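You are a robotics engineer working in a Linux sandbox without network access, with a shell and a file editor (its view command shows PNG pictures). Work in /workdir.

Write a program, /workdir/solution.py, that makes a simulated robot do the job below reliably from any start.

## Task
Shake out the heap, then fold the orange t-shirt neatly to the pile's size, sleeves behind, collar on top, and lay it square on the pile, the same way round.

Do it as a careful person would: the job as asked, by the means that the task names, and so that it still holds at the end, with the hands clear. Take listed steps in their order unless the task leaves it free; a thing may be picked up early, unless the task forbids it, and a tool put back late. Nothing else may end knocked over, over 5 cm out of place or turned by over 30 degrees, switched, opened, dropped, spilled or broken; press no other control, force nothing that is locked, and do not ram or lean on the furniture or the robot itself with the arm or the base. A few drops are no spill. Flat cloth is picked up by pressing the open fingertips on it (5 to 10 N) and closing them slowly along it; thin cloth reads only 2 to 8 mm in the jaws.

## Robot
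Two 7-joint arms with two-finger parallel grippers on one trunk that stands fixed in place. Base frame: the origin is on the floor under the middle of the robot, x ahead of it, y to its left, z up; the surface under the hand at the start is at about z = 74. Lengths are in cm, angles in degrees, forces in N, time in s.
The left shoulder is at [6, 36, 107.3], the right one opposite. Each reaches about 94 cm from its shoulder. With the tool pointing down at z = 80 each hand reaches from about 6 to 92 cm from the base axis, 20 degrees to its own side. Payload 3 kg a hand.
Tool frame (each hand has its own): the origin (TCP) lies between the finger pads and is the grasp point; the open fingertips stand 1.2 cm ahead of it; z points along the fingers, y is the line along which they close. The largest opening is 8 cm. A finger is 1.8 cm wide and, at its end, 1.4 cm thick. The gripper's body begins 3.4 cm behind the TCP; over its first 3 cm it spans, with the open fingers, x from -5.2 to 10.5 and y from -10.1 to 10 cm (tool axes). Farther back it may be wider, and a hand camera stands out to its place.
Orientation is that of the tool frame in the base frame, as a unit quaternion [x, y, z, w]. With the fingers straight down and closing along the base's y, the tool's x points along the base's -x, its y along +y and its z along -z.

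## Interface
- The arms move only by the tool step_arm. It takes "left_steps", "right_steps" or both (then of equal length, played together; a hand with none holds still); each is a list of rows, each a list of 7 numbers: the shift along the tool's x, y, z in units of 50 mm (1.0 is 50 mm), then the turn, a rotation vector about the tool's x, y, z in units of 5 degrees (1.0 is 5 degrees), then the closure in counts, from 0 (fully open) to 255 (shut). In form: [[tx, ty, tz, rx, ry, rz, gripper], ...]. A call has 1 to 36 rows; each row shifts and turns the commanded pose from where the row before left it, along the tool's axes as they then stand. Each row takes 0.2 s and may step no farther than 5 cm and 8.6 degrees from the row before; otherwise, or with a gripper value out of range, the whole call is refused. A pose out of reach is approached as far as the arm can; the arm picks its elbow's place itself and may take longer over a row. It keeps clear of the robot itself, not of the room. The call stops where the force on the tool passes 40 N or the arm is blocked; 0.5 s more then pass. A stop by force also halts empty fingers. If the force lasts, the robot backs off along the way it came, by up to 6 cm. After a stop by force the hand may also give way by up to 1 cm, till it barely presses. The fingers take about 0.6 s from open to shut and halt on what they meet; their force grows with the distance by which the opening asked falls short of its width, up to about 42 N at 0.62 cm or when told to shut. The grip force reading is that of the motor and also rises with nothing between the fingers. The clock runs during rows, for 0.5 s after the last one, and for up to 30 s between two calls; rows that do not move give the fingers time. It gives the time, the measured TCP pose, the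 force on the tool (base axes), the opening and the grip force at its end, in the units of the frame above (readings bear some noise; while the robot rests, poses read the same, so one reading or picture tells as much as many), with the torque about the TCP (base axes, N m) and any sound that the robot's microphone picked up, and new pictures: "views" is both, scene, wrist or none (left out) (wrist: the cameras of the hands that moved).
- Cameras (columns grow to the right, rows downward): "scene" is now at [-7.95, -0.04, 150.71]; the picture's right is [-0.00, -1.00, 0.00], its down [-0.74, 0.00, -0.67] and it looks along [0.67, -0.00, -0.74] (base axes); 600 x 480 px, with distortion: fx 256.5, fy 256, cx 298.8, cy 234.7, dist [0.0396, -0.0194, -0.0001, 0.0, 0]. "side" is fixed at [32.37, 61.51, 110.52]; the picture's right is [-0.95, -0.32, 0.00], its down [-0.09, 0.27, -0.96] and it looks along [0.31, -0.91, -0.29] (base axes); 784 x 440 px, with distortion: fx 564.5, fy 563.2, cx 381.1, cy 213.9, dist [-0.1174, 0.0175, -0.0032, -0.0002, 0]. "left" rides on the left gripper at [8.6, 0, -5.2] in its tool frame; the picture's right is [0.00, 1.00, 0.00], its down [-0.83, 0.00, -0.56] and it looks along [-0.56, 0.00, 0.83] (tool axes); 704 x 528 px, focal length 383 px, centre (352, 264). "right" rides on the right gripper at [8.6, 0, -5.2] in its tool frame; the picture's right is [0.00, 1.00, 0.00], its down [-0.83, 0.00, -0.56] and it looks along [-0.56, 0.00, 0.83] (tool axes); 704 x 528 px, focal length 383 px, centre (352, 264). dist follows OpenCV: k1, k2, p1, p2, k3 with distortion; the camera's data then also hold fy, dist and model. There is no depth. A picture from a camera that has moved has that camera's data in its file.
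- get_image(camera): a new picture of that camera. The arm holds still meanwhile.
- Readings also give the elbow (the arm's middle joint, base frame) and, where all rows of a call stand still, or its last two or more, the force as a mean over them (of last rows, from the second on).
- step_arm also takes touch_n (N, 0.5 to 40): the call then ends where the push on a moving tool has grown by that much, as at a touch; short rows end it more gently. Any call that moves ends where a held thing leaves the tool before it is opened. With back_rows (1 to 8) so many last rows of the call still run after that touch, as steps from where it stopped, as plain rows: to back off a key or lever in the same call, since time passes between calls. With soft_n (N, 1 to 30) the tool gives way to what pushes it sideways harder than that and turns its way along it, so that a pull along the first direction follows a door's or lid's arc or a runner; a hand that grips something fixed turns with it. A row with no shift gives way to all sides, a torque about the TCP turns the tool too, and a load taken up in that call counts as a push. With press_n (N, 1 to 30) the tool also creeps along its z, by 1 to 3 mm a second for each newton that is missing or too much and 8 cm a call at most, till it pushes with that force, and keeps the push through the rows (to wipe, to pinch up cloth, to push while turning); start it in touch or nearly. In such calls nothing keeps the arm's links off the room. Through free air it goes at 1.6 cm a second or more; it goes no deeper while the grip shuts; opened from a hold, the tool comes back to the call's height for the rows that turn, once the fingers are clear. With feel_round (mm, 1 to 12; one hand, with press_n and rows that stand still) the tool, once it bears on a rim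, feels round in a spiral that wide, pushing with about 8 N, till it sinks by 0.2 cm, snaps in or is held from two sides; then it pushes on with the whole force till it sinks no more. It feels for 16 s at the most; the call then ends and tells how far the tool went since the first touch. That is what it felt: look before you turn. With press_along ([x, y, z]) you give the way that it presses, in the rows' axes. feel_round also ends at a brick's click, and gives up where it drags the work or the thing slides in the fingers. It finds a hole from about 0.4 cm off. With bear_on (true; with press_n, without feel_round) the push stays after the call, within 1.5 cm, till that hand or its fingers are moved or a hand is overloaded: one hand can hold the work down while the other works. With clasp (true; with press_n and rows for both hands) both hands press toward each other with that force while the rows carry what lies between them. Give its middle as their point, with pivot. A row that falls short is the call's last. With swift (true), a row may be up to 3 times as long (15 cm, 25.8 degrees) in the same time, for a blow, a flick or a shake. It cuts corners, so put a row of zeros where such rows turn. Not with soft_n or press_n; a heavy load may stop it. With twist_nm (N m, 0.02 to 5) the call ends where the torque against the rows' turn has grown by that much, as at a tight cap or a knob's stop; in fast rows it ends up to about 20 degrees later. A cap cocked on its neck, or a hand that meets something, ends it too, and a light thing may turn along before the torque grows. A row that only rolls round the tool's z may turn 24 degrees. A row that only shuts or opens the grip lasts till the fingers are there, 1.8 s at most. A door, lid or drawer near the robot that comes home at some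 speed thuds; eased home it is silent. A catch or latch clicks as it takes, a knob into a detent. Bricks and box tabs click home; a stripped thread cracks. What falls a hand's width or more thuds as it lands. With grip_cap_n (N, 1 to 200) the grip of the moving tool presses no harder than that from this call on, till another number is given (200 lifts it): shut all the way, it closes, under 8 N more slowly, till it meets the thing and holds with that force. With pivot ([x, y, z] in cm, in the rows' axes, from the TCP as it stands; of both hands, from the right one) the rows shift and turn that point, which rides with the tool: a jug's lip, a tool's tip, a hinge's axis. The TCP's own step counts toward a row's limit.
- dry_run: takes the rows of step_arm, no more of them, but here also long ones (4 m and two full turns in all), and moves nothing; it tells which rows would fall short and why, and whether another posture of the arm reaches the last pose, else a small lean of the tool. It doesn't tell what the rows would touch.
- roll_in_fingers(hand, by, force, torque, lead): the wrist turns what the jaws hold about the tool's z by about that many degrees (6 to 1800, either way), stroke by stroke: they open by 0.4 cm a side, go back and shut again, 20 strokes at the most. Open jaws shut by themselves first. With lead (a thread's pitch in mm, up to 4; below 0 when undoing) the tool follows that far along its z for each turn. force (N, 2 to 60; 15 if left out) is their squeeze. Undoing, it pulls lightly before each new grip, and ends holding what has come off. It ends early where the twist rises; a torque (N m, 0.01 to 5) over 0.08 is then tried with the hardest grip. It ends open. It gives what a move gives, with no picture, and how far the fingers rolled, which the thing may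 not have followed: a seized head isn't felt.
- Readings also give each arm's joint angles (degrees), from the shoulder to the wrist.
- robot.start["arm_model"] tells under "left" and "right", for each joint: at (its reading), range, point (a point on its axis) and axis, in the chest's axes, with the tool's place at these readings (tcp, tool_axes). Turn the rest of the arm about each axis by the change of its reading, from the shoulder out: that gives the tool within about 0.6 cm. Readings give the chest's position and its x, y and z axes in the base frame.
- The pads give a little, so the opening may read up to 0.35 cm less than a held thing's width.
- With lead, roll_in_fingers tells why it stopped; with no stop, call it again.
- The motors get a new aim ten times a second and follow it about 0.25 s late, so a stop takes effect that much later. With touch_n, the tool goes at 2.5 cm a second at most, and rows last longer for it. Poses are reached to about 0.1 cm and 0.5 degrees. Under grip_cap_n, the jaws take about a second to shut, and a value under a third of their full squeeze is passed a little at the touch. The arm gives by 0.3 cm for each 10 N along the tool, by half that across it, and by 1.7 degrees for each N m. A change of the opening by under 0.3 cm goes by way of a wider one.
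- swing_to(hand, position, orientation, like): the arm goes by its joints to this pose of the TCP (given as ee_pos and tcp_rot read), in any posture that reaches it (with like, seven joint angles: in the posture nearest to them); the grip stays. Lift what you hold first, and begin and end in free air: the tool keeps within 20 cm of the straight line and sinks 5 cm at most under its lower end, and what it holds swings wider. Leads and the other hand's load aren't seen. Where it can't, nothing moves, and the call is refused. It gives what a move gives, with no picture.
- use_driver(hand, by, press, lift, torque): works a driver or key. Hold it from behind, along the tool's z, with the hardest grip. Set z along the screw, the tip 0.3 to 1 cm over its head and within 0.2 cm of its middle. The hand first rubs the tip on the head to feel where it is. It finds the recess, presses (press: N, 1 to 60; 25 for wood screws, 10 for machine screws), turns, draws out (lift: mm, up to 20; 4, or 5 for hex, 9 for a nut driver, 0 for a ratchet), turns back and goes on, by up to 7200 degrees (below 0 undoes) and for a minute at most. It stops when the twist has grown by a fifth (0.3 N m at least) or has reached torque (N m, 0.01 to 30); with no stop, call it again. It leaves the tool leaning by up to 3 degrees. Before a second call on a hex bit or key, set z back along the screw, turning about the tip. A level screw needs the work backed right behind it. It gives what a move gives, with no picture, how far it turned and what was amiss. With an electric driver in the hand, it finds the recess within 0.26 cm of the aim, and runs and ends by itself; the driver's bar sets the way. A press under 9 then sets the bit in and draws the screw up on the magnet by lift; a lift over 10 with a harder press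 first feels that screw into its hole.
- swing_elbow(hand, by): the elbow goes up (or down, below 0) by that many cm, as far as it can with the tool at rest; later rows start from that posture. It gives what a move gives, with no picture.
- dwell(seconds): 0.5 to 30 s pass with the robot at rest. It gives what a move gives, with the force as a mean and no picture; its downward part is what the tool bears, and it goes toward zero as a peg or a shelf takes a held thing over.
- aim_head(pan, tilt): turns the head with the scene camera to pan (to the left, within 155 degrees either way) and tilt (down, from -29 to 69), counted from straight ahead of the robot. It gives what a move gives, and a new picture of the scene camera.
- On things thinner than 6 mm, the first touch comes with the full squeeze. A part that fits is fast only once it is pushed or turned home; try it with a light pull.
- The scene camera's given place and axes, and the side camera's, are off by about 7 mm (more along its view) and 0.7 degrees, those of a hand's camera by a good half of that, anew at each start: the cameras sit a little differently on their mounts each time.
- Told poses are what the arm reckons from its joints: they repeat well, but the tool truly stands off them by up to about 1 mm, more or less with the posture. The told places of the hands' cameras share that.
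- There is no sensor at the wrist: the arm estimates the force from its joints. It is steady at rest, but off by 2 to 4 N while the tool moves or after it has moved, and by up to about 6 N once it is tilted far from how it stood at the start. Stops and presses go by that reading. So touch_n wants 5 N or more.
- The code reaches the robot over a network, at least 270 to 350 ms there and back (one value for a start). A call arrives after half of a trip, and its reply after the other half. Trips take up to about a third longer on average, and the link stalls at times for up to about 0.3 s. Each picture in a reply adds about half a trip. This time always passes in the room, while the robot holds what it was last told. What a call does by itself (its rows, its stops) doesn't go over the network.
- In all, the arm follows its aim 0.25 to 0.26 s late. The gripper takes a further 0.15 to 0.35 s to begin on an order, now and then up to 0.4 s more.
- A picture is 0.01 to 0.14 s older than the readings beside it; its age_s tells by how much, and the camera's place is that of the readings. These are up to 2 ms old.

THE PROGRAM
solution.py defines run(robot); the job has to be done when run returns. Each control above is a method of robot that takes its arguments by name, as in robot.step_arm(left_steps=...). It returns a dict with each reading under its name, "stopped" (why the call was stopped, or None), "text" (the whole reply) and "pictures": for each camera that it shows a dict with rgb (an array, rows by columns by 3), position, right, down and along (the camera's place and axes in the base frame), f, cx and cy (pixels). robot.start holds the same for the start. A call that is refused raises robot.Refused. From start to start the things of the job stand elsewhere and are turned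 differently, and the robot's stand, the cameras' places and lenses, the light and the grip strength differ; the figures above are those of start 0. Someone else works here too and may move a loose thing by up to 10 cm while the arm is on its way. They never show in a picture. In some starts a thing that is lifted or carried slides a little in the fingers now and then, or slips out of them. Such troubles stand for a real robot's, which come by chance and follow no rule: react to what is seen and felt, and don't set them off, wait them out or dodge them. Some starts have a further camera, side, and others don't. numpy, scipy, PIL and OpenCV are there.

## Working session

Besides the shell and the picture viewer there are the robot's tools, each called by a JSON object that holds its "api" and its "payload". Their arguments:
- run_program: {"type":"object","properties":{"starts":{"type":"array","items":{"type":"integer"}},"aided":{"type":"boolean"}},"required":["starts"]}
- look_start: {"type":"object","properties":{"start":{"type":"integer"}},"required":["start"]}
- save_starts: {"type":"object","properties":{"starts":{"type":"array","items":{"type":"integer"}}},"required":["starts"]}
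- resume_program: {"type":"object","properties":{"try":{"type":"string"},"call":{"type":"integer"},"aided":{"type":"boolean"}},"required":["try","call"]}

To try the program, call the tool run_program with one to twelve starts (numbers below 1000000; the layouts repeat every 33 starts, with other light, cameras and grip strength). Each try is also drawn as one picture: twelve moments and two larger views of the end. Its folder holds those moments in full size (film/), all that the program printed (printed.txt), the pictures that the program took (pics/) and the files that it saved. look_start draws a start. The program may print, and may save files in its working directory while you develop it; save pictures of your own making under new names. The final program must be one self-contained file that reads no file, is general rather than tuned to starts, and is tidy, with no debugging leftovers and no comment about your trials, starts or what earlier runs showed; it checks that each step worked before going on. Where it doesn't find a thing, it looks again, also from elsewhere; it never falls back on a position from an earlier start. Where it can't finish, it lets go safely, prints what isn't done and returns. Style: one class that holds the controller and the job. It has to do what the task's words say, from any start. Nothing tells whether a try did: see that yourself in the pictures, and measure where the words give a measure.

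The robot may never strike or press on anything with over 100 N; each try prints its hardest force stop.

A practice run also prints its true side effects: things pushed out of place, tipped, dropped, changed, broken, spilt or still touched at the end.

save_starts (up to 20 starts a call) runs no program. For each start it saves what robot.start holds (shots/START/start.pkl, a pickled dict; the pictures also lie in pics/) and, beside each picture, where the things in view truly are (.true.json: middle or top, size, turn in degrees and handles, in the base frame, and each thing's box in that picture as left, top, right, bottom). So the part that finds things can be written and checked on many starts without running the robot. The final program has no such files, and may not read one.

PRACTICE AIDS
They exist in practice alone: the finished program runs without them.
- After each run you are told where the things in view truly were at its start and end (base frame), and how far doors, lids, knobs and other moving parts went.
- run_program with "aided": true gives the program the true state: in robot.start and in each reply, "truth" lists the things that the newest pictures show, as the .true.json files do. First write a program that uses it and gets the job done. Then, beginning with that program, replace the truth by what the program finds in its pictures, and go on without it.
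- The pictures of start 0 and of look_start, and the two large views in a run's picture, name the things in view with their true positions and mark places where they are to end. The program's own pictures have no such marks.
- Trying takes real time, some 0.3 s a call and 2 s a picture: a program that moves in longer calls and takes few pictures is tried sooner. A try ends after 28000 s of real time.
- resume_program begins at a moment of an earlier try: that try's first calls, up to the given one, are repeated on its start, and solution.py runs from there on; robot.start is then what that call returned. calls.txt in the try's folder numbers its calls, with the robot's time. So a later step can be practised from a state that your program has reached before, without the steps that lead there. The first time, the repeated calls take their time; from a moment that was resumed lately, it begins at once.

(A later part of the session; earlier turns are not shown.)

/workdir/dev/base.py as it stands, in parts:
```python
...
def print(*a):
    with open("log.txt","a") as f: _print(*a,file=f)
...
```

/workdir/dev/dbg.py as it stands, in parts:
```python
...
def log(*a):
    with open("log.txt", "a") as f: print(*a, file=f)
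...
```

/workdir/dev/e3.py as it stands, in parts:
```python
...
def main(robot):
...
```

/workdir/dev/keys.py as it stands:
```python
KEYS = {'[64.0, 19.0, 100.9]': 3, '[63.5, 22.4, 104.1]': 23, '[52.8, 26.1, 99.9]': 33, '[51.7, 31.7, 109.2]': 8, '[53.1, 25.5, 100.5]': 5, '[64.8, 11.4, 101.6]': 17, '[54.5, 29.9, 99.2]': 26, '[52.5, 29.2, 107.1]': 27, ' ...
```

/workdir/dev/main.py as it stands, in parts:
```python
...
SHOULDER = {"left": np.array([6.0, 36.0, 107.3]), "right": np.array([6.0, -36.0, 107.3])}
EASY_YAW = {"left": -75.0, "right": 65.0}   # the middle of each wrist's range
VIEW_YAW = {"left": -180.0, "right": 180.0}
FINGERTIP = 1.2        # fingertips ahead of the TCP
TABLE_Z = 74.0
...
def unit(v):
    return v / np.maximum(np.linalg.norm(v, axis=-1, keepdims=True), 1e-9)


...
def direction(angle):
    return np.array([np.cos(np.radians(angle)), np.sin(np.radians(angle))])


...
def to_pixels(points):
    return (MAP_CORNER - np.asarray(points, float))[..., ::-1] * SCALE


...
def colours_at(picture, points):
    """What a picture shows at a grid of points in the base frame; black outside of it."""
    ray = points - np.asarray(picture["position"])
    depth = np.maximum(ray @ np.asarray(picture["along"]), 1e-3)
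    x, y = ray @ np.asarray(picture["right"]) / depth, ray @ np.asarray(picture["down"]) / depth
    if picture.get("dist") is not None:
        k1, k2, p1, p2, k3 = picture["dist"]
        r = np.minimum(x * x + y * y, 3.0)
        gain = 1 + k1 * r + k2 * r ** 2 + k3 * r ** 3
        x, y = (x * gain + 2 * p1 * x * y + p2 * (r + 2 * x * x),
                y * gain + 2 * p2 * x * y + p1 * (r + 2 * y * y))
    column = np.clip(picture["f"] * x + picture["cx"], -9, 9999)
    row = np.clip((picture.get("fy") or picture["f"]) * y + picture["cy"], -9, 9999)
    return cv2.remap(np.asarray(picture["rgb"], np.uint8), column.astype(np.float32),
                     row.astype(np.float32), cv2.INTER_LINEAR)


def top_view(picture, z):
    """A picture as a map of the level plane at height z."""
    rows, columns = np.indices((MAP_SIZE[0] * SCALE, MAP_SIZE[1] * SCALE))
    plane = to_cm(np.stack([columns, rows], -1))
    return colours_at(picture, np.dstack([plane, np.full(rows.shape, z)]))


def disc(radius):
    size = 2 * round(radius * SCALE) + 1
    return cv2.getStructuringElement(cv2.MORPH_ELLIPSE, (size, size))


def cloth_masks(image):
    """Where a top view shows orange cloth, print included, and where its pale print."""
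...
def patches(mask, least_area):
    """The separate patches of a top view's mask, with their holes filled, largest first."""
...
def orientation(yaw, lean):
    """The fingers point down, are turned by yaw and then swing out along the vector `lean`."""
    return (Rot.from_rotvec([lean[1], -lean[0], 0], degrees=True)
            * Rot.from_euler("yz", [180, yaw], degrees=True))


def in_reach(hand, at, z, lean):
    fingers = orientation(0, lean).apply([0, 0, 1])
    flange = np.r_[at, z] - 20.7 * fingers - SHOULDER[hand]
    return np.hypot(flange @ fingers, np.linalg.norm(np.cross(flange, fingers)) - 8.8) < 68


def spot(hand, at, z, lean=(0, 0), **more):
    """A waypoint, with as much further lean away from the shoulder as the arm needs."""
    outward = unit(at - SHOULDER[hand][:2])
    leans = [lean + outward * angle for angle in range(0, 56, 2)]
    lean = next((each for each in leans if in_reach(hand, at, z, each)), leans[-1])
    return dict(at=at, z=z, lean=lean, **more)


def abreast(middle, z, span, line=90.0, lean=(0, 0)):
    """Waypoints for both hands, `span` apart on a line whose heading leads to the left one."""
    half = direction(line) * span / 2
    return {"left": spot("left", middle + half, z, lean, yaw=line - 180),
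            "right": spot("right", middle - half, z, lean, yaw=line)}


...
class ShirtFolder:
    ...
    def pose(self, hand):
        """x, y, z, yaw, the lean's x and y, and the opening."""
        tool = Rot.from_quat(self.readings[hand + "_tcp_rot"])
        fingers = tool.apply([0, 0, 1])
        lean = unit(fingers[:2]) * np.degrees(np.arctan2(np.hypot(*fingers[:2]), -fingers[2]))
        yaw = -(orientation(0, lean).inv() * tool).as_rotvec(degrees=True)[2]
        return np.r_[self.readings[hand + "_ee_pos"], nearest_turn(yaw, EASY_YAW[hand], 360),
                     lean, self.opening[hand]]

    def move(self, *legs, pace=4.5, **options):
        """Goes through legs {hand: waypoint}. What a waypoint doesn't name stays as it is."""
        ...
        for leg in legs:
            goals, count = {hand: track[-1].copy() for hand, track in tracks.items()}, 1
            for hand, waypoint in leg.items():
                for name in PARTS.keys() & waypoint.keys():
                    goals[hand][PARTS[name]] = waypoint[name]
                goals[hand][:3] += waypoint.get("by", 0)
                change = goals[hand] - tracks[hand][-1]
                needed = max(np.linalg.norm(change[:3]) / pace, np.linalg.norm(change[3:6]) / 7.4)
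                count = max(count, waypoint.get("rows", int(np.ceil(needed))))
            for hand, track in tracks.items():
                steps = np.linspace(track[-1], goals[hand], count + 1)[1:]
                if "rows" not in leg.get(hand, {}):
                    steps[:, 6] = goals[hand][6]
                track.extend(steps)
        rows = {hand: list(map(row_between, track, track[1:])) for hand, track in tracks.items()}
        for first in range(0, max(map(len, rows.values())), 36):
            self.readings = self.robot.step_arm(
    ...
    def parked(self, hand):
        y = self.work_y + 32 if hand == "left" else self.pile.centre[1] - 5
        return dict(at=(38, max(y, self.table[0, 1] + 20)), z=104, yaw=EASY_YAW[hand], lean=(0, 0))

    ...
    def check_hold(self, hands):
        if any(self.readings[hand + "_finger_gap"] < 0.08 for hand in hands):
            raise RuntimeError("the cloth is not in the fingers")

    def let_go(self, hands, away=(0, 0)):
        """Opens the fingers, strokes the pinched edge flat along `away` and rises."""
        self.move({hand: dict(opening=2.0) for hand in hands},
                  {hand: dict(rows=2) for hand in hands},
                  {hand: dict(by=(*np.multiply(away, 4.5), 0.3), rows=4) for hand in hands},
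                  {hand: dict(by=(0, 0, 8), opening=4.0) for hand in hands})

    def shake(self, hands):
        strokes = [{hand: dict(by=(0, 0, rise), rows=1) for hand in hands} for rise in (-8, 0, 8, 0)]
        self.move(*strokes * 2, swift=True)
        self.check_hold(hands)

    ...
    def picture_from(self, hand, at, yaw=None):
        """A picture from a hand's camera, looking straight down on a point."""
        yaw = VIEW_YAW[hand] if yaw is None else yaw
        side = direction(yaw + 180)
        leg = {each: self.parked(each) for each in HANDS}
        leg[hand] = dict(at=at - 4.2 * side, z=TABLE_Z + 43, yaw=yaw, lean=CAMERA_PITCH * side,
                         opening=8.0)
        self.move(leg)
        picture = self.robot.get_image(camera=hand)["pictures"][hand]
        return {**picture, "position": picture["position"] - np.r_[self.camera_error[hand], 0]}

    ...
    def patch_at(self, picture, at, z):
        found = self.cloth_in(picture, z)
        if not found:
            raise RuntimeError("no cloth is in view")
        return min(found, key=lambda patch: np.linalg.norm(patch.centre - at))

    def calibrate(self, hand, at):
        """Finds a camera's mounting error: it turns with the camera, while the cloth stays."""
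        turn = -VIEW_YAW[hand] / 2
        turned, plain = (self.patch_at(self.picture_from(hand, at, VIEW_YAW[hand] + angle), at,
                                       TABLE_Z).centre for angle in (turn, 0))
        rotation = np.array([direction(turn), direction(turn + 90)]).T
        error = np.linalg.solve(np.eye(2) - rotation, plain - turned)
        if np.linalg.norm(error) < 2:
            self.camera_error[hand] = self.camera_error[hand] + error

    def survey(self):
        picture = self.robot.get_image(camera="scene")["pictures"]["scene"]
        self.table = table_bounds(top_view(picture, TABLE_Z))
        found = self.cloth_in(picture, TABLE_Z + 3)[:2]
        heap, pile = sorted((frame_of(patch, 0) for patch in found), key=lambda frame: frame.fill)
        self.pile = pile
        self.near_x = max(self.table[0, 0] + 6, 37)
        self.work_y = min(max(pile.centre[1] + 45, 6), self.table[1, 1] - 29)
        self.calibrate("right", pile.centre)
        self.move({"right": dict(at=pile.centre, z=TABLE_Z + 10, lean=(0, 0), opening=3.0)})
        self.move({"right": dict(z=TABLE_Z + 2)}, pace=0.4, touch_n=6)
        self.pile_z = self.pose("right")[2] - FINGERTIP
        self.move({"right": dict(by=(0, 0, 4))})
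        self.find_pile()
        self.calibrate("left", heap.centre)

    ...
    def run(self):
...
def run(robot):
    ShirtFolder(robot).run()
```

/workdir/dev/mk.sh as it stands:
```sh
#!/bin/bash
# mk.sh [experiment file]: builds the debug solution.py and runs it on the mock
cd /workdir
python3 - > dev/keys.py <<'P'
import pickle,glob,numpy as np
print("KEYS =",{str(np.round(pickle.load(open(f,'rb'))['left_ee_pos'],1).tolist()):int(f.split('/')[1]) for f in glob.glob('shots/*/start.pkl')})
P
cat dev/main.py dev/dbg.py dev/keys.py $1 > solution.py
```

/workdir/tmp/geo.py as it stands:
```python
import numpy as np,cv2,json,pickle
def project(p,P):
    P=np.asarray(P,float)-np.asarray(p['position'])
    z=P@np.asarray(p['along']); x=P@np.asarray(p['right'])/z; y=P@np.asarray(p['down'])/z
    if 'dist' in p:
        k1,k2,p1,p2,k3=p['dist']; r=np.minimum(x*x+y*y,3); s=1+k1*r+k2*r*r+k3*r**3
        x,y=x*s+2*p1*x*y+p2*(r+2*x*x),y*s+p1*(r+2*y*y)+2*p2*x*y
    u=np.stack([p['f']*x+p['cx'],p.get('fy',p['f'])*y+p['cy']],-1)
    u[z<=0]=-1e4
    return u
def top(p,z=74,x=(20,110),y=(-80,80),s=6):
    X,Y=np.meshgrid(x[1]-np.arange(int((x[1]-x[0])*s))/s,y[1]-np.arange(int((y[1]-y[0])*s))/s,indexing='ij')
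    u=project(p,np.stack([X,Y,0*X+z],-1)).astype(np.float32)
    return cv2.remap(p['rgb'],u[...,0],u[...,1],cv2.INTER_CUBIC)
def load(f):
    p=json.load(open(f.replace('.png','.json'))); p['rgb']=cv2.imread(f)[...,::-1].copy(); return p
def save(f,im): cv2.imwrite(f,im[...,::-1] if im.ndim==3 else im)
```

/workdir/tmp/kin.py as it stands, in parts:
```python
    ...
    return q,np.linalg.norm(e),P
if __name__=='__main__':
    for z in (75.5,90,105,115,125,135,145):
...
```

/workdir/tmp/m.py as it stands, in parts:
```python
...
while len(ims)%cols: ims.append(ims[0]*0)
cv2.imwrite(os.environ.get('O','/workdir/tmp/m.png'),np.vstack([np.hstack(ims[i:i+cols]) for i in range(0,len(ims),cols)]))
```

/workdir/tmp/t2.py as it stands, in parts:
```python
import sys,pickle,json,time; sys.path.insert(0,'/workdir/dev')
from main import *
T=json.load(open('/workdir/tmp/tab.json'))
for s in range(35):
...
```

```bash
cd /workdir; ls runs/008_start13/pics | grep left.png; cat > tmp/mock.py <<'E'
import sys,pickle,json,runpy,numpy as np,os,cv2
sys.path.insert(0,'/workdir/dev')
from geo import load
import main as M, kin
from scipy.spatial.transform import Rotation as Rot
def patch(pic,z,near):
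    im=M.top_view(pic,z); p=min(M.patches(M.cloth_masks(im)[0],100),key=lambda p:np.linalg.norm(p.centre-near)); return im,cv2.dilate(p.mask,M.disc(.5))
def poly(P):
    im=np.zeros((770,1400,3),np.uint8); im[:]=(230,150,50); return im,cv2.fillPoly(im[...,0]*0,[M.to_pixels(P).astype(np.int32)],1)
class Mock:
    class Refused(Exception): pass
    def __init__(s,no):
        s.start=pickle.load(open(f'/workdir/shots/{no}/start.pkl','rb')); s.r=dict(s.start); sc=s.start['pictures']['scene']
        s.pc=np.array(json.load(open('/workdir/tmp/tab.json'))[str(no)][1]); s.pile=patch(sc,77,s.pc); s.dy=max(s.pc[1]+45,6)-13
        import glob; L=sorted(glob.glob('/workdir/runs/008_start13/pics/*left.png'))
        s.states=[patch(sc,77,s.pc+[0,35])]+[patch(load(f),74.3,[60,13]) for f in L+['/workdir/runs/009_start13/pics/042_left.png']]
        s.states+=[poly([(38,-8),(64,-8),(64,15),(69,15),(72,22),(58,32),(52,35),(43,35),(38,32)]),poly([(38,-8),(57,-8),(57,32),(52,35),(43,35),(38,32)]),poly([(38,-9),(57,-9),(57,13),(38,13)]),poly([(0,0),(1,1),(0,1)])]
        s.k=0; s.q={h:np.array(kin.M[h]['at'],float) for h in M.HANDS}; s.shut=False
    def step_arm(s,views=None,swift=False,**kw):
        r=s.r=dict(s.r); r['stopped']=None
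        for h in M.HANDS:
            rows=kw.get(h+'_steps')
            if rows is None: continue
            assert 1<=len(rows)<=36; json.dumps(rows)
            p=np.array(r[h+'_ee_pos']); R=Rot.from_quat(r[h+'_tcp_rot']); worst=0
            for w in rows:
                k=3 if swift else 1
                assert np.linalg.norm(w[:3])<=k and np.linalg.norm(w[3:6])*5<=8.6*k and 0<=w[6]<=255,w
                p=p+R.apply(w[:3])*5; R=R*Rot.from_rotvec(np.radians(w[3:6])*5)
                s.q[h],e,_=kin.ik(h,p,R,s.q[h]*.9+.1*np.array(kin.M[h]['at']))
                if e>.02 and e>worst: worst=e; wp=p
                if 'touch_n' in kw and (p[2]>100 or p[2]<80.5 and np.linalg.norm(p[:2]-s.pc)<8): r['stopped']='force changed by as much as was asked'; break
            if worst: print('IK',h,wp.round(),round(worst,2),s.q[h].round())
            if p[2]<75.4: p[2]=75.4
            r[h+'_ee_pos']=p.round(2).tolist(); r[h+'_tcp_rot']=R.as_quat().tolist(); r[h+'_finger_gap']=max(.3,round(8*(1-w[6]/255),2)); n=len(rows)
        shut=min(r[h+'_finger_gap'] for h in M.HANDS)<.5
        if s.shut and not shut: s.k=min(s.k+1,len(s.states)-1)
        s.shut=shut
        r['time']=round(r['time']+n*.2+.9,1); r['pictures']={}
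        return r
    def get_image(s,camera):
        p=dict(s.start['pictures'][camera])
        if camera in M.HANDS:
            R=Rot.from_quat(s.r[camera+'_tcp_rot']); p.update(position=(s.r[camera+'_ee_pos']+R.apply([8.6,0,-5.2])).tolist(),right=R.apply([0,1,0]).tolist(),down=R.apply([-.829,0,-.559]).tolist(),along=R.apply([-.559,0,.829]).tolist())
            v,u=np.indices((528,704)); ray=(u-349)[...,None]/383*p['right']+(v-262)[...,None]/383*p['down']+p['along']; p.update(f=383,cx=352,cy=264)
            out=np.zeros((528,704,3),np.uint8); out[:]=(100,140,115)
            for (im,m),z,dy in((s.states[s.k],74.4,s.dy*(s.k>0)),(s.pile,79.2,0)):
                q=M.to_pixels((p['position']+ray*(z-p['position'][2])/ray[...,2:])[...,:2]-[0,dy]).astype(np.float32)
                k=cv2.remap(m,q[...,0],q[...,1],0)>0; out[k]=cv2.remap(im,q[...,0],q[...,1],cv2.INTER_CUBIC)[k]
            p['rgb']=out
        return {'pictures':{camera:p},'stopped':None,'text':''}
    def aim_head(s,**k): return {**s.r,'pictures':s.start['pictures']}
    def dwell(s,**k): return s.r
if __name__=='__main__':
    os.makedirs('/workdir/tmp/mock',exist_ok=True); os.chdir('/workdir/tmp/mock'); os.system('rm -f *')
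    runpy.run_path('/workdir/solution.py')['run'](Mock(int(sys.argv[1]) if sys.argv[1:] else 13))
E
cd tmp; time python3 mock.py 13; grep -v '^#' mock/log.txt | cut -c1-300; tail -2 mock/log.txt | cut -c1-100; grep -c '^#' mock/log.txt
```

```text
000_left.png
012_left.png
025_left.png
IK left [ 68.  -2. 117.] 0.14 [ 52.  55. -39.  28.   0. 114. -67.]
IK left [ 68.  -2. 117.] 0.1 [  29.    5.    4.  107.  -28.   42. -130.]
IK left [ 48.  10. 117.] 0.42 [ -58.  -27.   79.  102. -164.  -33.   21.]
IK right [ 35. -22.  92.] 0.05 [ 23. -45. -30. 159. -23.  64. -53.]
IK left [68. 22. 85.] 1.03 [-153.  -76.  141.   36. -149.  -33.   97.]
IK left [68. 22. 78.] 0.93 [-151.  -83.  127.   35. -133.  -33.   93.]
IK left [68. 22. 75.] 0.93 [-151.  -82.  130.   35. -136.  -33.   94.]
IK left [68. 22. 76.] 0.93 [-151.  -81.  131.   35. -138.  -33.   94.]
IK left [ 57.  24. 123.] 2.05 [-136.  -20.  127.   38. -160.  -33.   95.]
IK left [ 57.  25. 123.] 2.04 [-135.  -20.  123.   39. -159.  -33.   93.]
IK left [ 57.  24. 125.] 2.17 [-127.  -21.  108.   36. -152.  -33.   92.]
IK left [ 57.  24. 125.] 2.18 [-126.  -22.  105.   36. -151.  -33.   92.]
IK left [ 61.  24. 124.] 2.11 [-143.  -18.  164.  150. -158.    9.   90.]
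IK left [ 48.  10. 117.] 0.42 [ -58.  -27.   79.  102. -164.  -33.   21.]
IK left [68.  0. 92.] 1.13 [-132.  -90.   97.   37.  -91.  -33.    7.]
IK left [73. -2. 78.] 0.85 [-132.  -93.   99.   37.  -91.  -33.    7.]
IK left [73. -2. 75.] 0.81 [-132.  -92.   99.   37.  -91.  -33.    7.]
IK left [73. -2. 76.] 0.82 [-132.  -92.   98.   37.  -91.  -33.    7.]
IK left [ 69.  15. 102.] 1.67 [-145.  -22.  141.   59. -164.  -33.   92.]
IK left [ 72.  27. 111.] 1.86 [-149.  -19.  164.  148. -164.    8.   93.]
IK left [39. 27. 77.] 0.07 [-125.   10.  127.  168. -118.    9.   27.]
IK right [ 56. -38.  82.] 0.02 [ -41.   33.   28.  150.  -16.  -33. -113.]
IK right [ 52. -40.  82.] 0.06 [ -71.   16.   52.  161.  -32.  -25. -100.]
IK right [ 61. -36. 117.] 0.31 [  53.   10.  -60.   94. -164.  -33.  -11.]
start 13
  < find_pile {'area': 432.49, 'centre': [65.17, -35.51], 'print_area': 17.31}
  state {'camera_error': {'left': [0.0, 0.0], 'right': [0.27, 0.41]}, 'table': [[29.29, -62.71], [109.14, 64.29]], 'pile': {'centre': [65.28, -35.52], 'axis': [0.95, 0.31], 'length': 23.19, 'width': 20.27, 'fill': 0.92}, 'pile_z': 79.2, 'near_x': 37.0, 'work_y': 9.53}
  state {'camera_error': {'left': [0.27, 0.4], 'right': [0.27, 0.41]}, 'table': [[29.29, -62.71], [109.14, 64.29]], 'pile': {'centre': [65.28, -35.52], 'axis': [0.95, 0.31], 'length': 23.19, 'width': 20.27, 'fill': 0.92}, 'pile_z': 79.2, 'near_x': 37.0, 'work_y': 9.53}
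  < look {'area': 335.95, 'centre': [67.42, 1.96], 'print_area': 0.41}
  > pinch [{'left': [[61.35, 10.67], -155.22]}] {'clear': 7}
  < look {'area': 381.53, 'centre': [69.92, -4.19], 'print_area': 0.0}
  > pinch [{'left': [[63.78, 5.76], -80.36], 'right': [[67.12, -13.9], 99.64]}] {}
  < look {'area': 470.44, 'centre': [58.86, 13.43], 'print_area': 3.45}
  > pinch [{'left': [[60.9, 33.96], -90.59], 'right': [[60.5, -5.17], 89.41]}] {}
  < look {'area': 1142.34, 'centre': [52.37, 8.37], 'print_area': 0.0}
  < find_hem [{'index': 283.0, 'at': [69.11, -8.05], 'inward': [-0.71, 0.7], 'share': 0.34}, {'index': 24.0, 'at': [68.91, 24.2], 'inward': [-0.71, -0.7], 'share': 0.35}]
  > pinch [{'left': [[67.62, 22.39], -89.65], 'right': [[67.8, -6.26], 90.35]}] {}
  < look {'area': 1406.0, 'centre': [56.74, 8.73], 'print_area': 18.57}
  < find_hem [{'index': 116.0, 'at': [37.01, 25.3], 'inward': [0.49, -0.87], 'share': 0.28}, {'index': 184.0, 'at': [36.75, -8.35], 'inward': [0.58, 0.81], 'share': 0.32}]
  < measure_flat {'base': [36.88, 8.47], 'axis': [1.0, -0.01], 'width': 33.65, 'length': 41.09, 'skew': 2.08, 'sleeve': 6.74, 'even': 1.0, 'face_up': 1.0}
  > pinch [{'left': [[73.14, -2.2], -180.54], 'right': [[38.28, -1.87], -0.54]}] {}
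  < look {'area': 1133.16, 'centre': [51.71, 9.15], 'print_area': 0.0}
  < measure_strip {'origin': [38.0, -11.86], 'axes': [[0.0, 1.0], [1.0, -0.0]], 'length': 42.86, 'collar': 9.69}
  > pinch [{'right': [[62.7, -10.16], 90.0], 'left': [[69.77, 17.86], -90.0]}] {}
  < look {'area': 798.45, 'centre': [47.5, 9.16], 'print_area': 0.0}
  < measure_strip {'origin': [38.0, -11.86], 'axes': [[0.0, 1.0], [1.0, -0.0]], 'length': 42.86, 'collar': 9.4}
  > pinch [{'left': [[47.5, 28.2], -180.0]}] {}
  < look {'area': 417.88, 'centre': [47.5, -2.0], 'print_area': 0.0}
  < find_pile {'area': 432.34, 'centre': [65.16, -35.5], 'print_area': 17.29}
  state {'camera_error': {'left': [0.27, 0.4], 'right': [0.27, 0.41]}, 'table': [[29.29, -62.71], [109.14, 64.29]], 'pile': {'centre': [65.28, -35.51], 'axis': [0.95, 0.31], 'length': 23.2, 'width': 20.26, 'fill': 0.92}, 'pile_z': 79.2, 'near_x': 37.0, 'work_y': 9.53}
  > pinch [{'right': [[47.5, 7.0], 0.0]}] {'width': 6, 'clear': 6}
  < find_pile {'area': 432.46, 'centre': [65.16, -35.5], 'print_area': 17.29}
  state {'camera_error': {'left': [0.27, 0.4], 'right': [0.27, 0.41]}, 'table': [[29.29, -62.71], [109.14, 64.29]], 'pile': {'centre': [65.28, -35.51], 'axis': [0.95, 0.31], 'length': 23.2, 'width': 20.26, 'fill': 0.92}, 'pile_z': 79.2, 'near_x': 37.0, 'work_y': 9.53}
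  < find_pile {'area': 432.46, 'centre': [65.16, -35.5], 'print_area': 17.29}
  state {'camera_error': {'left': [0.27, 0.4], 'right': [0.27, 0.41]}, 'table': [[29.29, -62.71], [1
99
real	0m13.747s
user	0m13.188s
sys	0m0.619s
```

```bash
cd /workdir/tmp; cat > t4.py <<'E'
import sys; sys.path.insert(0,'/workdir/dev')
import main as M, kin, numpy as np
print(kin.M['left']['range'],kin.M['right']['range'])
for h,p,yaws in (('left',(48,10,117),(-180,-150,-90)),('left',(66,-2,117),(-180,-150,-90)),('left',(60,-24,117),(-180,-150,-90)),('left',(48,27,117),(-180,-150,-90)),('right',(61,-36,117),(180,150,90)),('right',(58,-18,117),(180,150,90)),('right',(58,-62,117),(180,150,90))):
  for yaw in yaws:
    q=None; y0=0
    for t in np.linspace(0,1,12):
        q,e,P=kin.ik(h,np.array(p),M.orientation(yaw*t,34*t*M.direction(yaw+180)),q)
    print(h,p,yaw,q.round(),round(e,2))
E
python3 t4.py
```

```text
[[-164.0, 164.0], [-99.0, 99.0], [-164.0, 164.0], [6.0, 174.0], [-164.0, 164.0], [-33.0, 179.0], [-209.0, 119.0]] [[-164.0, 164.0], [-99.0, 99.0], [-164.0, 164.0], [6.0, 174.0], [-164.0, 164.0], [-33.0, 179.0], [-209.0, 119.0]]
left (48, 10, 117) -180 [  38.  -26.   -2.  139.  -31.   42. -125.] 0.0
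left (48, 10, 117) -150 [ 32. -19.   9. 130. -34.  61. -95.] 0.0
left (48, 10, 117) -90 [ 25.   1.  17. 102. -25. 100. -46.] 0.0
left (66, -2, 117) -180 [   9.   14.   29.   97.  -37.   48. -124.] 0.0
left (66, -2, 117) -150 [ 21.  22.  24.  82. -44.  72. -96.] 0.0
left (66, -2, 117) -90 [ 50.  58. -39.  23.   1. 119. -67.] 0.1
left (60, -24, 117) -180 [  47.   91.  -20.    6.   -7.  125. -134.] 1.72
left (60, -24, 117) -150 [  68.   57.  -40.   30.    0.   89. -104.] 0.09
left (60, -24, 117) -90 [ 63.  56. -31.  27.   0. 111. -51.] 0.42
left (48, 27, 117) -180 [  39.  -44.  -23.  151.  -39.   42. -139.] 0.0
left (48, 27, 117) -150 [  31.  -36.   -9.  145.  -40.   55. -108.] 0.0
left (48, 27, 117) -90 [ 22. -16.   4. 123. -29.  89. -60.] 0.0
right (61, -36, 117) 180 [  18.  -18.  -18.  135.  -11.   29. -172.] 0.0
right (61, -36, 117) 150 [  11.  -16.   -7.  131.  -32.   40. -126.] 0.0
right (61, -36, 117) 90 [  9.   0.   2. 106. -34.  82. -71.] 0.0
right (58, -18, 117) 180 [  23.  -17.   -3.  133.  -22.   33. -144.] 0.0
right (58, -18, 117) 150 [  19.  -12.    6.  125.  -34.   52. -107.] 0.0
right (58, -18, 117) 90 [ 17.   7.  14.  96. -31.  95. -57.] 0.0
right (58, -62, 117) 180 [  27.  -19.  -53.  127.    1.   34. -209.] 0.0
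right (58, -62, 117) 150 [  -2.  -13.  -24.  130.  -15.   29. -166.] 0.0
right (58, -62, 117) 90 [ -4.  -3. -14. 113. -37.  64. -93.] 0.0
```

```bash
cd /workdir; python3 - <<'E'
s=open('dev/main.py').read()
s=s.replace('''VIEW_YAW = {"left": -180.0, "right": 180.0}''','''VIEW_YAW = {"left": -180.0, "right": 160.0}''')
a=s.index('    def calibrate'); b=s.index('        rotation = np.array([direction(turn)')
s=s[:a]+'''    def calibrate(self, hand, over, cloth, turn):
        """Finds a camera's mounting error: it turns with the camera, while the cloth stays."""
        turned, plain = (self.patch_at(self.picture_from(hand, over, VIEW_YAW[hand] + angle), cloth,
                                       TABLE_Z).centre for angle in (turn, 0))
'''+s[b:]
s=s.replace('self.calibrate("right", pile.centre)','self.calibrate("right", pile.centre, pile.centre, -60)').replace('self.calibrate("left", heap.centre)','self.calibrate("left", np.array([56, max(heap.centre[1], 5)]), heap.centre, 90)')
open('dev/main.py','w').write(s)
E
cat > dev/x1.py <<'E'
def experiment(robot, no):
    v = [0,3,6,7,11,15,19,21,24,29,4,17,13].index(no) % 3; log("variant", v)
    class V(ShirtFolder):
        ROUNDS = 5
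        def close(self, hands):
            if v == 0: return super().close(hands)
            if v == 1:
                self.move({h: dict(by=(0, 0, -0.02), rows=3) for h in hands}, {h: dict(opening=0, rows=1) for h in hands}, press_n=7)
            else:
                self.move({h: dict(by=(0, 0, -0.02), rows=3) for h in hands},
                          *[{h: dict(by=(*(s * .11 * direction(self.pose(h)[3])), 0), opening=o * self.opening[h], rows=1) for h in hands} for s, o in ((1, .75), (-1, .5), (1, .25), (-1, 0), (1, 0), (-1, 0), (1, 0), (-1, 0))], press_n=6)
            self.move({h: dict(by=(0, 0, 0.4), rows=2) for h in hands}, {h: dict(rows=2) for h in hands})
            self.check_hold(hands)
    V(robot).run()
E
dev/mk.sh dev/x1.py; cd tmp; sed -i "s/if e>.02 and e>worst: worst=e; wp=p/if e>.02: s.q[h],e,_=kin.ik(h,p,R,np.r_[kin.M[h]['at'][:6],s.q[h][6]])\n                if e>.02 and e>worst: worst=e; wp=p/" mock.py; for n in 13 21 19; do echo $n; python3 mock.py $n; done
```

```text
13
IK right [ 35. -22.  92.] 0.14 [  5. -41. -12. 160.  -9.  60. -65.]
IK left [36. 21. 92.] 0.08 [  47.  -26.  -10.  139.  -36.   44. -121.]
21
IK left [37. 38. 77.] 0.22 [-10.  28.   4. 174.  -0. -33. -96.]
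IK left [33. 38. 85.] 1.26 [ -2. -99.   5. 174.   7.  59. -95.]
IK left [34. 37. 87.] 1.22 [  43.  -46.  -27.  151.  -43.   45. -137.]
IK left [37. 41. 95.] 0.27 [  24.  -42.  -10.  153.  -25.   37. -151.]
IK left [36. 39. 92.] 0.36 [  25.  -42.  -11.  153.  -26.   38. -150.]
IK left [39. 45. 77.] 0.09 [ -26.   27.    2.  169.  -14.  -33. -102.]
IK left [35. 45. 85.] 0.35 [ -7.  -6. -30. 174. -33. -19. -93.]
IK left [36. 44. 87.] 0.19 [  39.  -45.  -24.  151.  -40.   43. -140.]
19
IK right [ 35. -28.  92.] 0.31 [  -4.  -17.  -41.  138.  -13.   56. -100.]
IK left [36. 22. 92.] 0.09 [  48.  -21.   -7.  135.  -35.   45. -118.]
IK right [ 34. -33.  92.] 0.39 [  2. -19. -46. 137. -16.  57. -98.]
IK right [ 35. -33.  93.] 0.35 [  -1.  -18.  -43.  138.  -14.   56. -100.]
IK right [ 36. -32.  92.] 0.28 [  -2.  -17.  -42.  138.  -14.   56. -100.]
```

```bash
cd /workdir; python3 - <<'E'
s=open('dev/main.py').read()
s=s.replace("return np.hypot(flange @ fingers, np.linalg.norm(np.cross(flange, fingers)) - 8.8) < 68","return 25 < np.hypot(flange @ fingers, np.linalg.norm(np.cross(flange, fingers)) - 8.8) < 68")
a=s.index('def spot'); b=s.index('def abreast')
s=s[:a]+'''def spot(hand, at, z, lean=(0, 0), **more):
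    """A waypoint, with as much further lean from or to the shoulder as the arm needs."""
    outward = unit(at - SHOULDER[hand][:2])
    leans = [lean + outward * angle for angle in sorted(range(-40, 56, 2), key=abs)]
    lean = next((each for each in leans if in_reach(hand, at, z, each)), leans[-1])
    return dict(at=at, z=z, lean=lean, **more)


'''+s[b:]
s=s.replace('''        self.move({hand: dict(opening=2.0) for hand in hands},
                  {hand: dict(rows=2) for hand in hands},
                  {hand: dict(by=(*np.multiply(away, 4.5), 0.3), rows=4) for hand in hands},
                  {hand: dict(by=(0, 0, 8), opening=4.0) for hand in hands})''','''        poses = {hand: self.pose(hand) for hand in hands}
        self.move({hand: dict(opening=2.0) for hand in hands},
                  {hand: dict(rows=2) for hand in hands},
                  *[{hand: spot(hand, pose[:2] + np.multiply(away, 4.5), pose[2] + rise, pose[4:6], rows=4)
                     for hand, pose in poses.items()} for rise in (0.3, 8)])''')
s=s.replace('count = max(count, waypoint.get("rows", int(np.ceil(needed))))','count = max(count, waypoint.get("rows", 1), int(np.ceil(needed)))')
s=s.replace('self.move(*strokes * 2, swift=True)','self.move(*strokes * 2, pace=12, swift=True)').replace('dict(by=(0, 0, rise), rows=1)','dict(by=(0, 0, rise))')
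s=s.replace('dict(at=(38, max(y','dict(at=(40, max(y')
open('dev/main.py','w').write(s)
E
dev/mk.sh dev/x1.py; cd tmp; for n in 13 21 19; do echo $n; python3 mock.py $n; done
```

```text
13
21
19
IK right [ 35. -28.  92.] 0.26 [  -5.  -13.  -37.  135.  -10.   56. -102.]
IK right [ 35. -33.  92.] 0.16 [  -1.  -14.  -42.  135.  -12.   56. -100.]
IK right [ 35. -29.  91.] 0.29 [  -4.  -14.  -39.  135.  -10.   56. -101.]
IK right [ 36. -32.  92.] 0.2 [  -5.  -13.  -37.  135.  -10.   56. -102.]
```

{"api": "run_program", "payload": {"starts": [0,3,6,7,11,15,19,21,24], "aided": true}}

```text
start 0: the program ran to its end; ended at 204 s after 65 calls; force stops 1, the hardest at 40 N; side effects: none; picture: runs/010_start0/film.png
truly, at the start (base frame, cm): orange painting t-shirt middle [63.2, 6.9, 76.2], its own corners (two of the hem, then the upper outer ends) [[58.2, 4.5, 74.3], [63.6, 7.5, 74.2], [66.6, 0.8, 74.1], [58.5, 18.3, 74.2]], the middle of its top edge [67.7, 10.5, 74.2], 22% lying open; folded orange t-shirt middle [63.5, -30.5, 78.1], turned -83.0 degrees; folded orange t-shirt middle [64.6, -29.6, 76.0], turned -86.0 degrees; shirt pile board middle [63.9, -30.0, 74.5], turned -85.0 degrees
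truly, at the end (base frame, cm): orange painting t-shirt middle [46.8, 12.3, 74.5], its own corners (two of the hem, then the upper outer ends) [[64.9, 30.2, 74.8], [68.4, 0.3, 74.2], [36.1, -13.3, 74.6], [37.3, 35.2, 75.2]], the middle of its top edge [43.7, 11.0, 74.6], 76% lying open; folded orange t-shirt middle [63.5, -30.5, 78.1], turned -83.0 degrees; folded orange t-shirt middle [64.6, -29.6, 76.0], turned -86.0 degrees; shirt pile board middle [63.9, -30.0, 74.5], turned -85.0 degrees
EXC RuntimeError('the shirt would not come flat')

start 3: the program ran to its end; ended at 158 s after 56 calls; force stops 0; side effects: none; picture: runs/010_start3/film.png
truly, at the start (base frame, cm): orange painting t-shirt middle [64.0, -0.1, 76.2], its own corners (two of the hem, then the upper outer ends) [[59.4, -3.1, 74.3], [64.3, 0.6, 74.2], [68.1, -5.7, 74.1], [58.0, 10.7, 74.2]], the middle of its top edge [68.1, 4.1, 74.2], 22% lying open; folded orange t-shirt middle [59.7, -27.4, 78.1], turned -69.0 degrees; folded orange t-shirt middle [60.5, -26.6, 76.0], turned -72.0 degrees; shirt pile board middle [60.0, -26.8, 74.5], turned -70.0 degrees
truly, at the end (base frame, cm): orange painting t-shirt middle [53.9, 27.2, 75.6], its own corners (two of the hem, then the upper outer ends) [[60.9, 34.9, 75.4], [61.1, 22.1, 74.2], [48.9, 2.1, 74.5], [61.6, 40.8, 74.1]], the middle of its top edge [53.8, 18.2, 77.0], 34% lying open; folded orange t-shirt middle [59.7, -27.4, 78.1], turned -69.0 degrees; folded orange t-shirt middle [60.5, -26.6, 76.0], turned -72.0 degrees; shirt pile board middle [60.0, -26.8, 74.5], turned -70.0 degrees
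EXC RuntimeError('the shirt would not come flat')

start 6: the program ran to its end; ended at 100 s after 37 calls; force stops 0; side effects: none; picture: runs/010_start6/film.png
truly, at the start (base frame, cm): orange painting t-shirt middle [69.1, 10.4, 76.2], its own corners (two of the hem, then the upper outer ends) [[63.8, 8.9, 74.3], [69.6, 10.9, 74.2], [71.4, 3.8, 74.1], [66.6, 22.4, 74.2]], the middle of its top edge [74.2, 13.1, 74.2], 22% lying open; folded orange t-shirt middle [68.0, -22.6, 78.1], turned -60.0 degrees; folded orange t-shirt middle [68.6, -22.2, 76.0], turned -63.0 degrees; shirt pile board middle [68.2, -22.0, 74.5], turned -61.0 degrees
truly, at the end (base frame, cm): orange painting t-shirt middle [47.2, 17.3, 74.7], its own corners (two of the hem, then the upper outer ends) [[61.2, 20.4, 74.2], [49.6, 1.6, 74.3], [60.3, 2.2, 75.2], [40.0, 43.9, 75.1]], the middle of its top edge [56.0, 26.4, 74.2], 53% lying open; folded orange t-shirt middle [68.0, -22.6, 78.1], turned -60.0 degrees; folded orange t-shirt middle [68.6, -22.2, 76.0], turned -63.0 degrees; shirt pile board middle [68.2, -22.0, 74.5], turned -61.0 degrees
EXC RuntimeError('stopped in row 10 (right hand): the arm was blocked (forearm on something outside); the commanded pose is now the measured one')

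start 7: the program ran to its end; ended at 212 s after 72 calls; force stops 0; side effects: none; picture: runs/010_start7/film.png
truly, at the start (base frame, cm): orange painting t-shirt middle [70.6, -18.7, 76.2], its own corners (two of the hem, then the upper outer ends) [[65.4, -20.7, 74.3], [71.0, -18.2, 74.2], [73.5, -25.1, 74.1], [67.0, -7.0, 74.2]], the middle of its top edge [75.4, -15.5, 74.2], 22% lying open; folded orange t-shirt middle [68.0, -48.9, 78.1], turned -61.0 degrees; folded orange t-shirt middle [68.6, -48.4, 76.0], turned -63.0 degrees; shirt pile board middle [68.3, -48.2, 74.5], turned -62.0 degrees
truly, at the end (base frame, cm): orange painting t-shirt middle [59.1, 6.7, 74.5], its own corners (two of the hem, then the upper outer ends) [[38.4, 22.2, 76.2], [38.1, -7.6, 76.0], [70.4, -8.2, 74.3], [67.5, 19.0, 74.1]], the middle of its top edge [78.7, 7.2, 74.2], 91% lying open
EXC RuntimeError('the shirt would not come flat')

start 11: the program ran to its end; ended at 191 s after 72 calls; force stops 0; side effects: none; picture: runs/010_start11/film.png
truly, at the start (base frame, cm): orange painting t-shirt middle [56.2, -0.5, 76.2], its own corners (two of the hem, then the upper outer ends) [[51.1, -2.6, 74.3], [56.7, 0.0, 74.2], [59.2, -6.8, 74.1], [52.4, 11.2, 74.2]], the middle of its top edge [61.0, 2.8, 74.2], 22% lying open; folded orange t-shirt middle [59.0, -26.1, 78.1], turned -107.0 degrees; folded orange t-shirt middle [59.9, -26.0, 76.0], turned -110.0 degrees; shirt pile board middle [59.6, -25.8, 74.5], turned -108.0 degrees
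truly, at the end (base frame, cm): orange painting t-shirt middle [56.2, 18.7, 74.4], its own corners (two of the hem, then the upper outer ends) [[34.1, 34.4, 75.4], [34.4, 3.2, 76.0], [64.6, -3.0, 75.2], [68.0, 41.7, 74.8]], the middle of its top edge [75.8, 18.3, 74.2], 95% lying open; folded orange t-shirt middle [59.0, -26.1, 78.1], turned -107.0 degrees; folded orange t-shirt middle [59.9, -26.0, 76.0], turned -110.0 degrees; shirt pile board middle [59.6, -25.8, 74.5], turned -108.0 degrees
EXC RuntimeError('the shirt would not come flat')

start 15: the program ran to its end; ended at 207 s after 72 calls; force stops 0; side effects: none; picture: runs/010_start15/film.png
truly, at the start (base frame, cm): orange painting t-shirt middle [64.6, 0.3, 76.2], its own corners (two of the hem, then the upper outer ends) [[59.3, -1.5, 74.3], [65.0, 0.8, 74.2], [67.2, -6.2, 74.1], [61.4, 12.2, 74.2]], the middle of its top edge [69.5, 3.3, 74.2], 22% lying open; folded orange t-shirt middle [58.8, -28.1, 78.1], turned -122.0 degrees; folded orange t-shirt middle [59.6, -27.8, 76.0], turned -124.0 degrees; shirt pile board middle [59.5, -27.9, 74.5], turned -123.0 degrees
truly, at the end (base frame, cm): orange painting t-shirt middle [57.0, 16.8, 74.5], its own corners (two of the hem, then the upper outer ends) [[34.6, 32.0, 74.3], [34.7, 1.7, 75.4], [70.6, 1.4, 75.8], [69.3, 38.4, 75.0]], the middle of its top edge [76.6, 16.9, 74.2], 91% lying open; folded orange t-shirt middle [58.8, -28.1, 78.1], turned -122.0 degrees; folded orange t-shirt middle [59.6, -27.8, 76.0], turned -124.0 degrees; shirt pile board middle [59.5, -27.9, 74.5], turned -123.0 degrees
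EXC RuntimeError('the shirt would not come flat')

start 19: the program ran to its end; ended at 97 s after 37 calls; force stops 0; side effects: none; picture: runs/010_start19/film.png
truly, at the start (base frame, cm): orange painting t-shirt middle [66.4, -24.4, 76.2], its own corners (two of the hem, then the upper outer ends) [[61.3, -26.6, 74.3], [66.8, -23.8, 74.2], [69.5, -30.7, 74.1], [62.2, -12.8, 74.2]], the middle of its top edge [71.0, -21.0, 74.2], 22% lying open; folded orange t-shirt middle [62.6, -62.7, 78.1], turned -81.0 degrees; folded orange t-shirt middle [63.7, -61.6, 76.0], turned -84.0 degrees; shirt pile board middle [63.1, -62.2, 74.5], turned -82.0 degrees
truly, at the end (base frame, cm): orange painting t-shirt middle [53.6, 3.7, 74.5], its own corners (two of the hem, then the upper outer ends) [[67.5, 25.7, 75.4], [79.0, -0.4, 74.3], [56.3, -18.1, 74.9], [33.4, 20.9, 74.8]], the middle of its top edge [35.9, -5.0, 74.2], 91% lying open
EXC RuntimeError('a hand did not get to its place')

start 21: the program ran to its end; ended at 117 s after 44 calls; force stops 0; side effects: none; picture: runs/010_start21/film.png
truly, at the start (base frame, cm): orange painting t-shirt middle [61.0, 9.7, 76.2], its own corners (two of the hem, then the upper outer ends) [[56.1, 7.0, 74.3], [61.3, 10.3, 74.2], [64.7, 3.8, 74.1], [55.6, 20.8, 74.1]], the middle of its top edge [65.2, 13.6, 74.2], 22% lying open; folded orange t-shirt middle [61.3, -17.8, 78.1], turned -111.0 degrees; folded orange t-shirt middle [62.2, -17.4, 76.0], turned -114.0 degrees; shirt pile board middle [61.9, -17.5, 74.5], turned -112.0 degrees
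truly, at the end (base frame, cm): orange painting t-shirt middle [41.3, 33.3, 75.1], its own corners (two of the hem, then the upper outer ends) [[48.6, 38.0, 74.6], [44.9, 22.9, 74.1], [38.4, 12.2, 75.4], [55.1, 49.7, 75.0]], the middle of its top edge [50.2, 23.9, 74.2], 43% lying open; folded orange t-shirt middle [61.2, -17.8, 78.1], turned -111.0 degrees; folded orange t-shirt middle [62.2, -17.4, 76.0], turned -114.0 degrees; shirt pile board middle [61.9, -17.5, 74.5], turned -112.0 degrees
EXC RuntimeError('stopped in row 13 (right hand): the arm was blocked (forearm on something outside); the commanded pose is now the measured one')

start 24: the program ran to its end; ended at 205 s after 72 calls; force stops 0; side effects: none; picture: runs/010_start24/film.png
truly, at the start (base frame, cm): orange painting t-shirt middle [52.9, 0.7, 76.2], its own corners (two of the hem, then the upper outer ends) [[47.6, -1.1, 74.3], [53.3, 1.2, 74.2], [55.4, -5.8, 74.1], [49.8, 12.6, 74.2]], the middle of its top edge [57.8, 3.7, 74.2], 22% lying open; folded orange t-shirt middle [56.1, -27.2, 78.1], turned -94.0 degrees; folded orange t-shirt middle [57.1, -27.3, 76.0], turned -97.0 degrees; shirt pile board middle [56.6, -26.8, 74.5], turned -95.0 degrees
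truly, at the end (base frame, cm): orange painting t-shirt middle [53.4, 16.5, 74.7], its own corners (two of the hem, then the upper outer ends) [[35.8, 30.1, 74.2], [37.9, 6.9, 74.6], [60.8, 6.4, 74.3], [64.9, 33.2, 74.1]], the middle of its top edge [72.9, 11.9, 74.2], 75% lying open; folded orange t-shirt middle [56.1, -27.2, 78.1], turned -94.0 degrees; folded orange t-shirt middle [57.1, -27.3, 76.0], turned -97.0 degrees; shirt pile board middle [56.6, -26.8, 74.5], turned -95.0 degrees
EXC RuntimeError('the shirt would not come flat')
```

```bash
cd /workdir; cat > tmp/g.py <<'E'
import sys,cv2,numpy as np,glob,re
# g.py run [width] [pattern] [first:last] [starts]: one row of look pictures for each start
run=sys.argv[1]; W=int(sys.argv[2]) if sys.argv[2:] else 230; pat=sys.argv[3] if sys.argv[3:] else 'v*l.jpg'; sl=eval('np.s_[%s]'%(sys.argv[4] if sys.argv[4:] else ':'))
rows=[]
for d in sorted(glob.glob(f'/workdir/runs/{run}_start*'),key=lambda d:int(d.split('start')[1])):
    no=d.split('start')[1]
    if sys.argv[5:] and no not in sys.argv[5].split(','): continue
    r=[]
    for f in sorted(glob.glob(d+'/'+pat))[sl]:
        im=cv2.resize(cv2.imread(f),(W,W*42//46),interpolation=cv2.INTER_AREA); cv2.putText(im,no+':'+f.split('/')[-1][1:-4],(2,12),0,.45,(255,255,255),1); r.append(im)
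    if r: rows.append(r)
n=max(map(len,rows)); rows=[np.hstack(r+[r[0]*0]*(n-len(r))) for r in rows]
k=max(1,1900//rows[0].shape[1])
while len(rows)%k and len(rows)>k: rows.append(rows[0]*0)
cv2.imwrite('/workdir/tmp/m.png',np.vstack([np.hstack(rows[i:i+k]) for i in range(0,len(rows),k)]))
E
python3 tmp/g.py 010 230; grep -h -A1 -B1 recover runs/010_start*/log.txt | grep -v '^--' | cut -c1-260 | head -50
```

```text
#29 [189s t=73.0] close | l [58.9, 36.0, 75.3] F[2, -2, 0] g2.99/0 | r [57.1, -0.3, 75.5] F[-1, -1, 2] g2.99/0 STOP stopped in row 4 (left hand): the force on the tool passed its limit at 40 N (the readings are from after the stop); the commanded pose is now t
  > recover ['stopped in row 4 (left hand): the force on the tool passed its limit at 40 N (the readings are from after the stop); the commanded pose is now the measured one'] {}
1, 107.31]
stopped in row 4 (left hand): the force on the tool passed its limit at 40 N (the readings are from after the stop); the commanded pose is now the measured one
#30 [206s t=75.4] recover | l [43.3, 36.0, 82.0] F[1, -1, 0] g0.29/42 | r [43.4, -0.3, 81.9] F[0, 0, -1] g0.0/33 
#31 [220s t=79.6] let_go | l [43.3, 36.0, 90.0] F[2, -2, 0] g2.0/0 | r [43.3, -0.3, 89.9] F[-1, 0, -1] g2.0/0 
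#20 [72s t=40.2] close | l [55.3, 19.7, 76.3] F[-1, -1, 1] g0.0/24 
  > recover ['the cloth is not in the fingers'] {}
e: 0.0
#20 [75s t=42.6] close | l [57.9, 9.2, 76.2] F[0, -1, 2] g0.0/26 
  > recover ['the cloth is not in the fingers'] {}
right_joint angles: [6.1, -35.5, 0.0, 157.1, -0.1, 58.5, -58.9]
  > pinch [{'left': [[30.81, 36.2], -77.83], 'right': [[37.78, 3.89], 102.17]}] {}
  > recover ['the cloth lies out of reach'] {}
_elbow: [-3.07, -49.8, 135.49]
```

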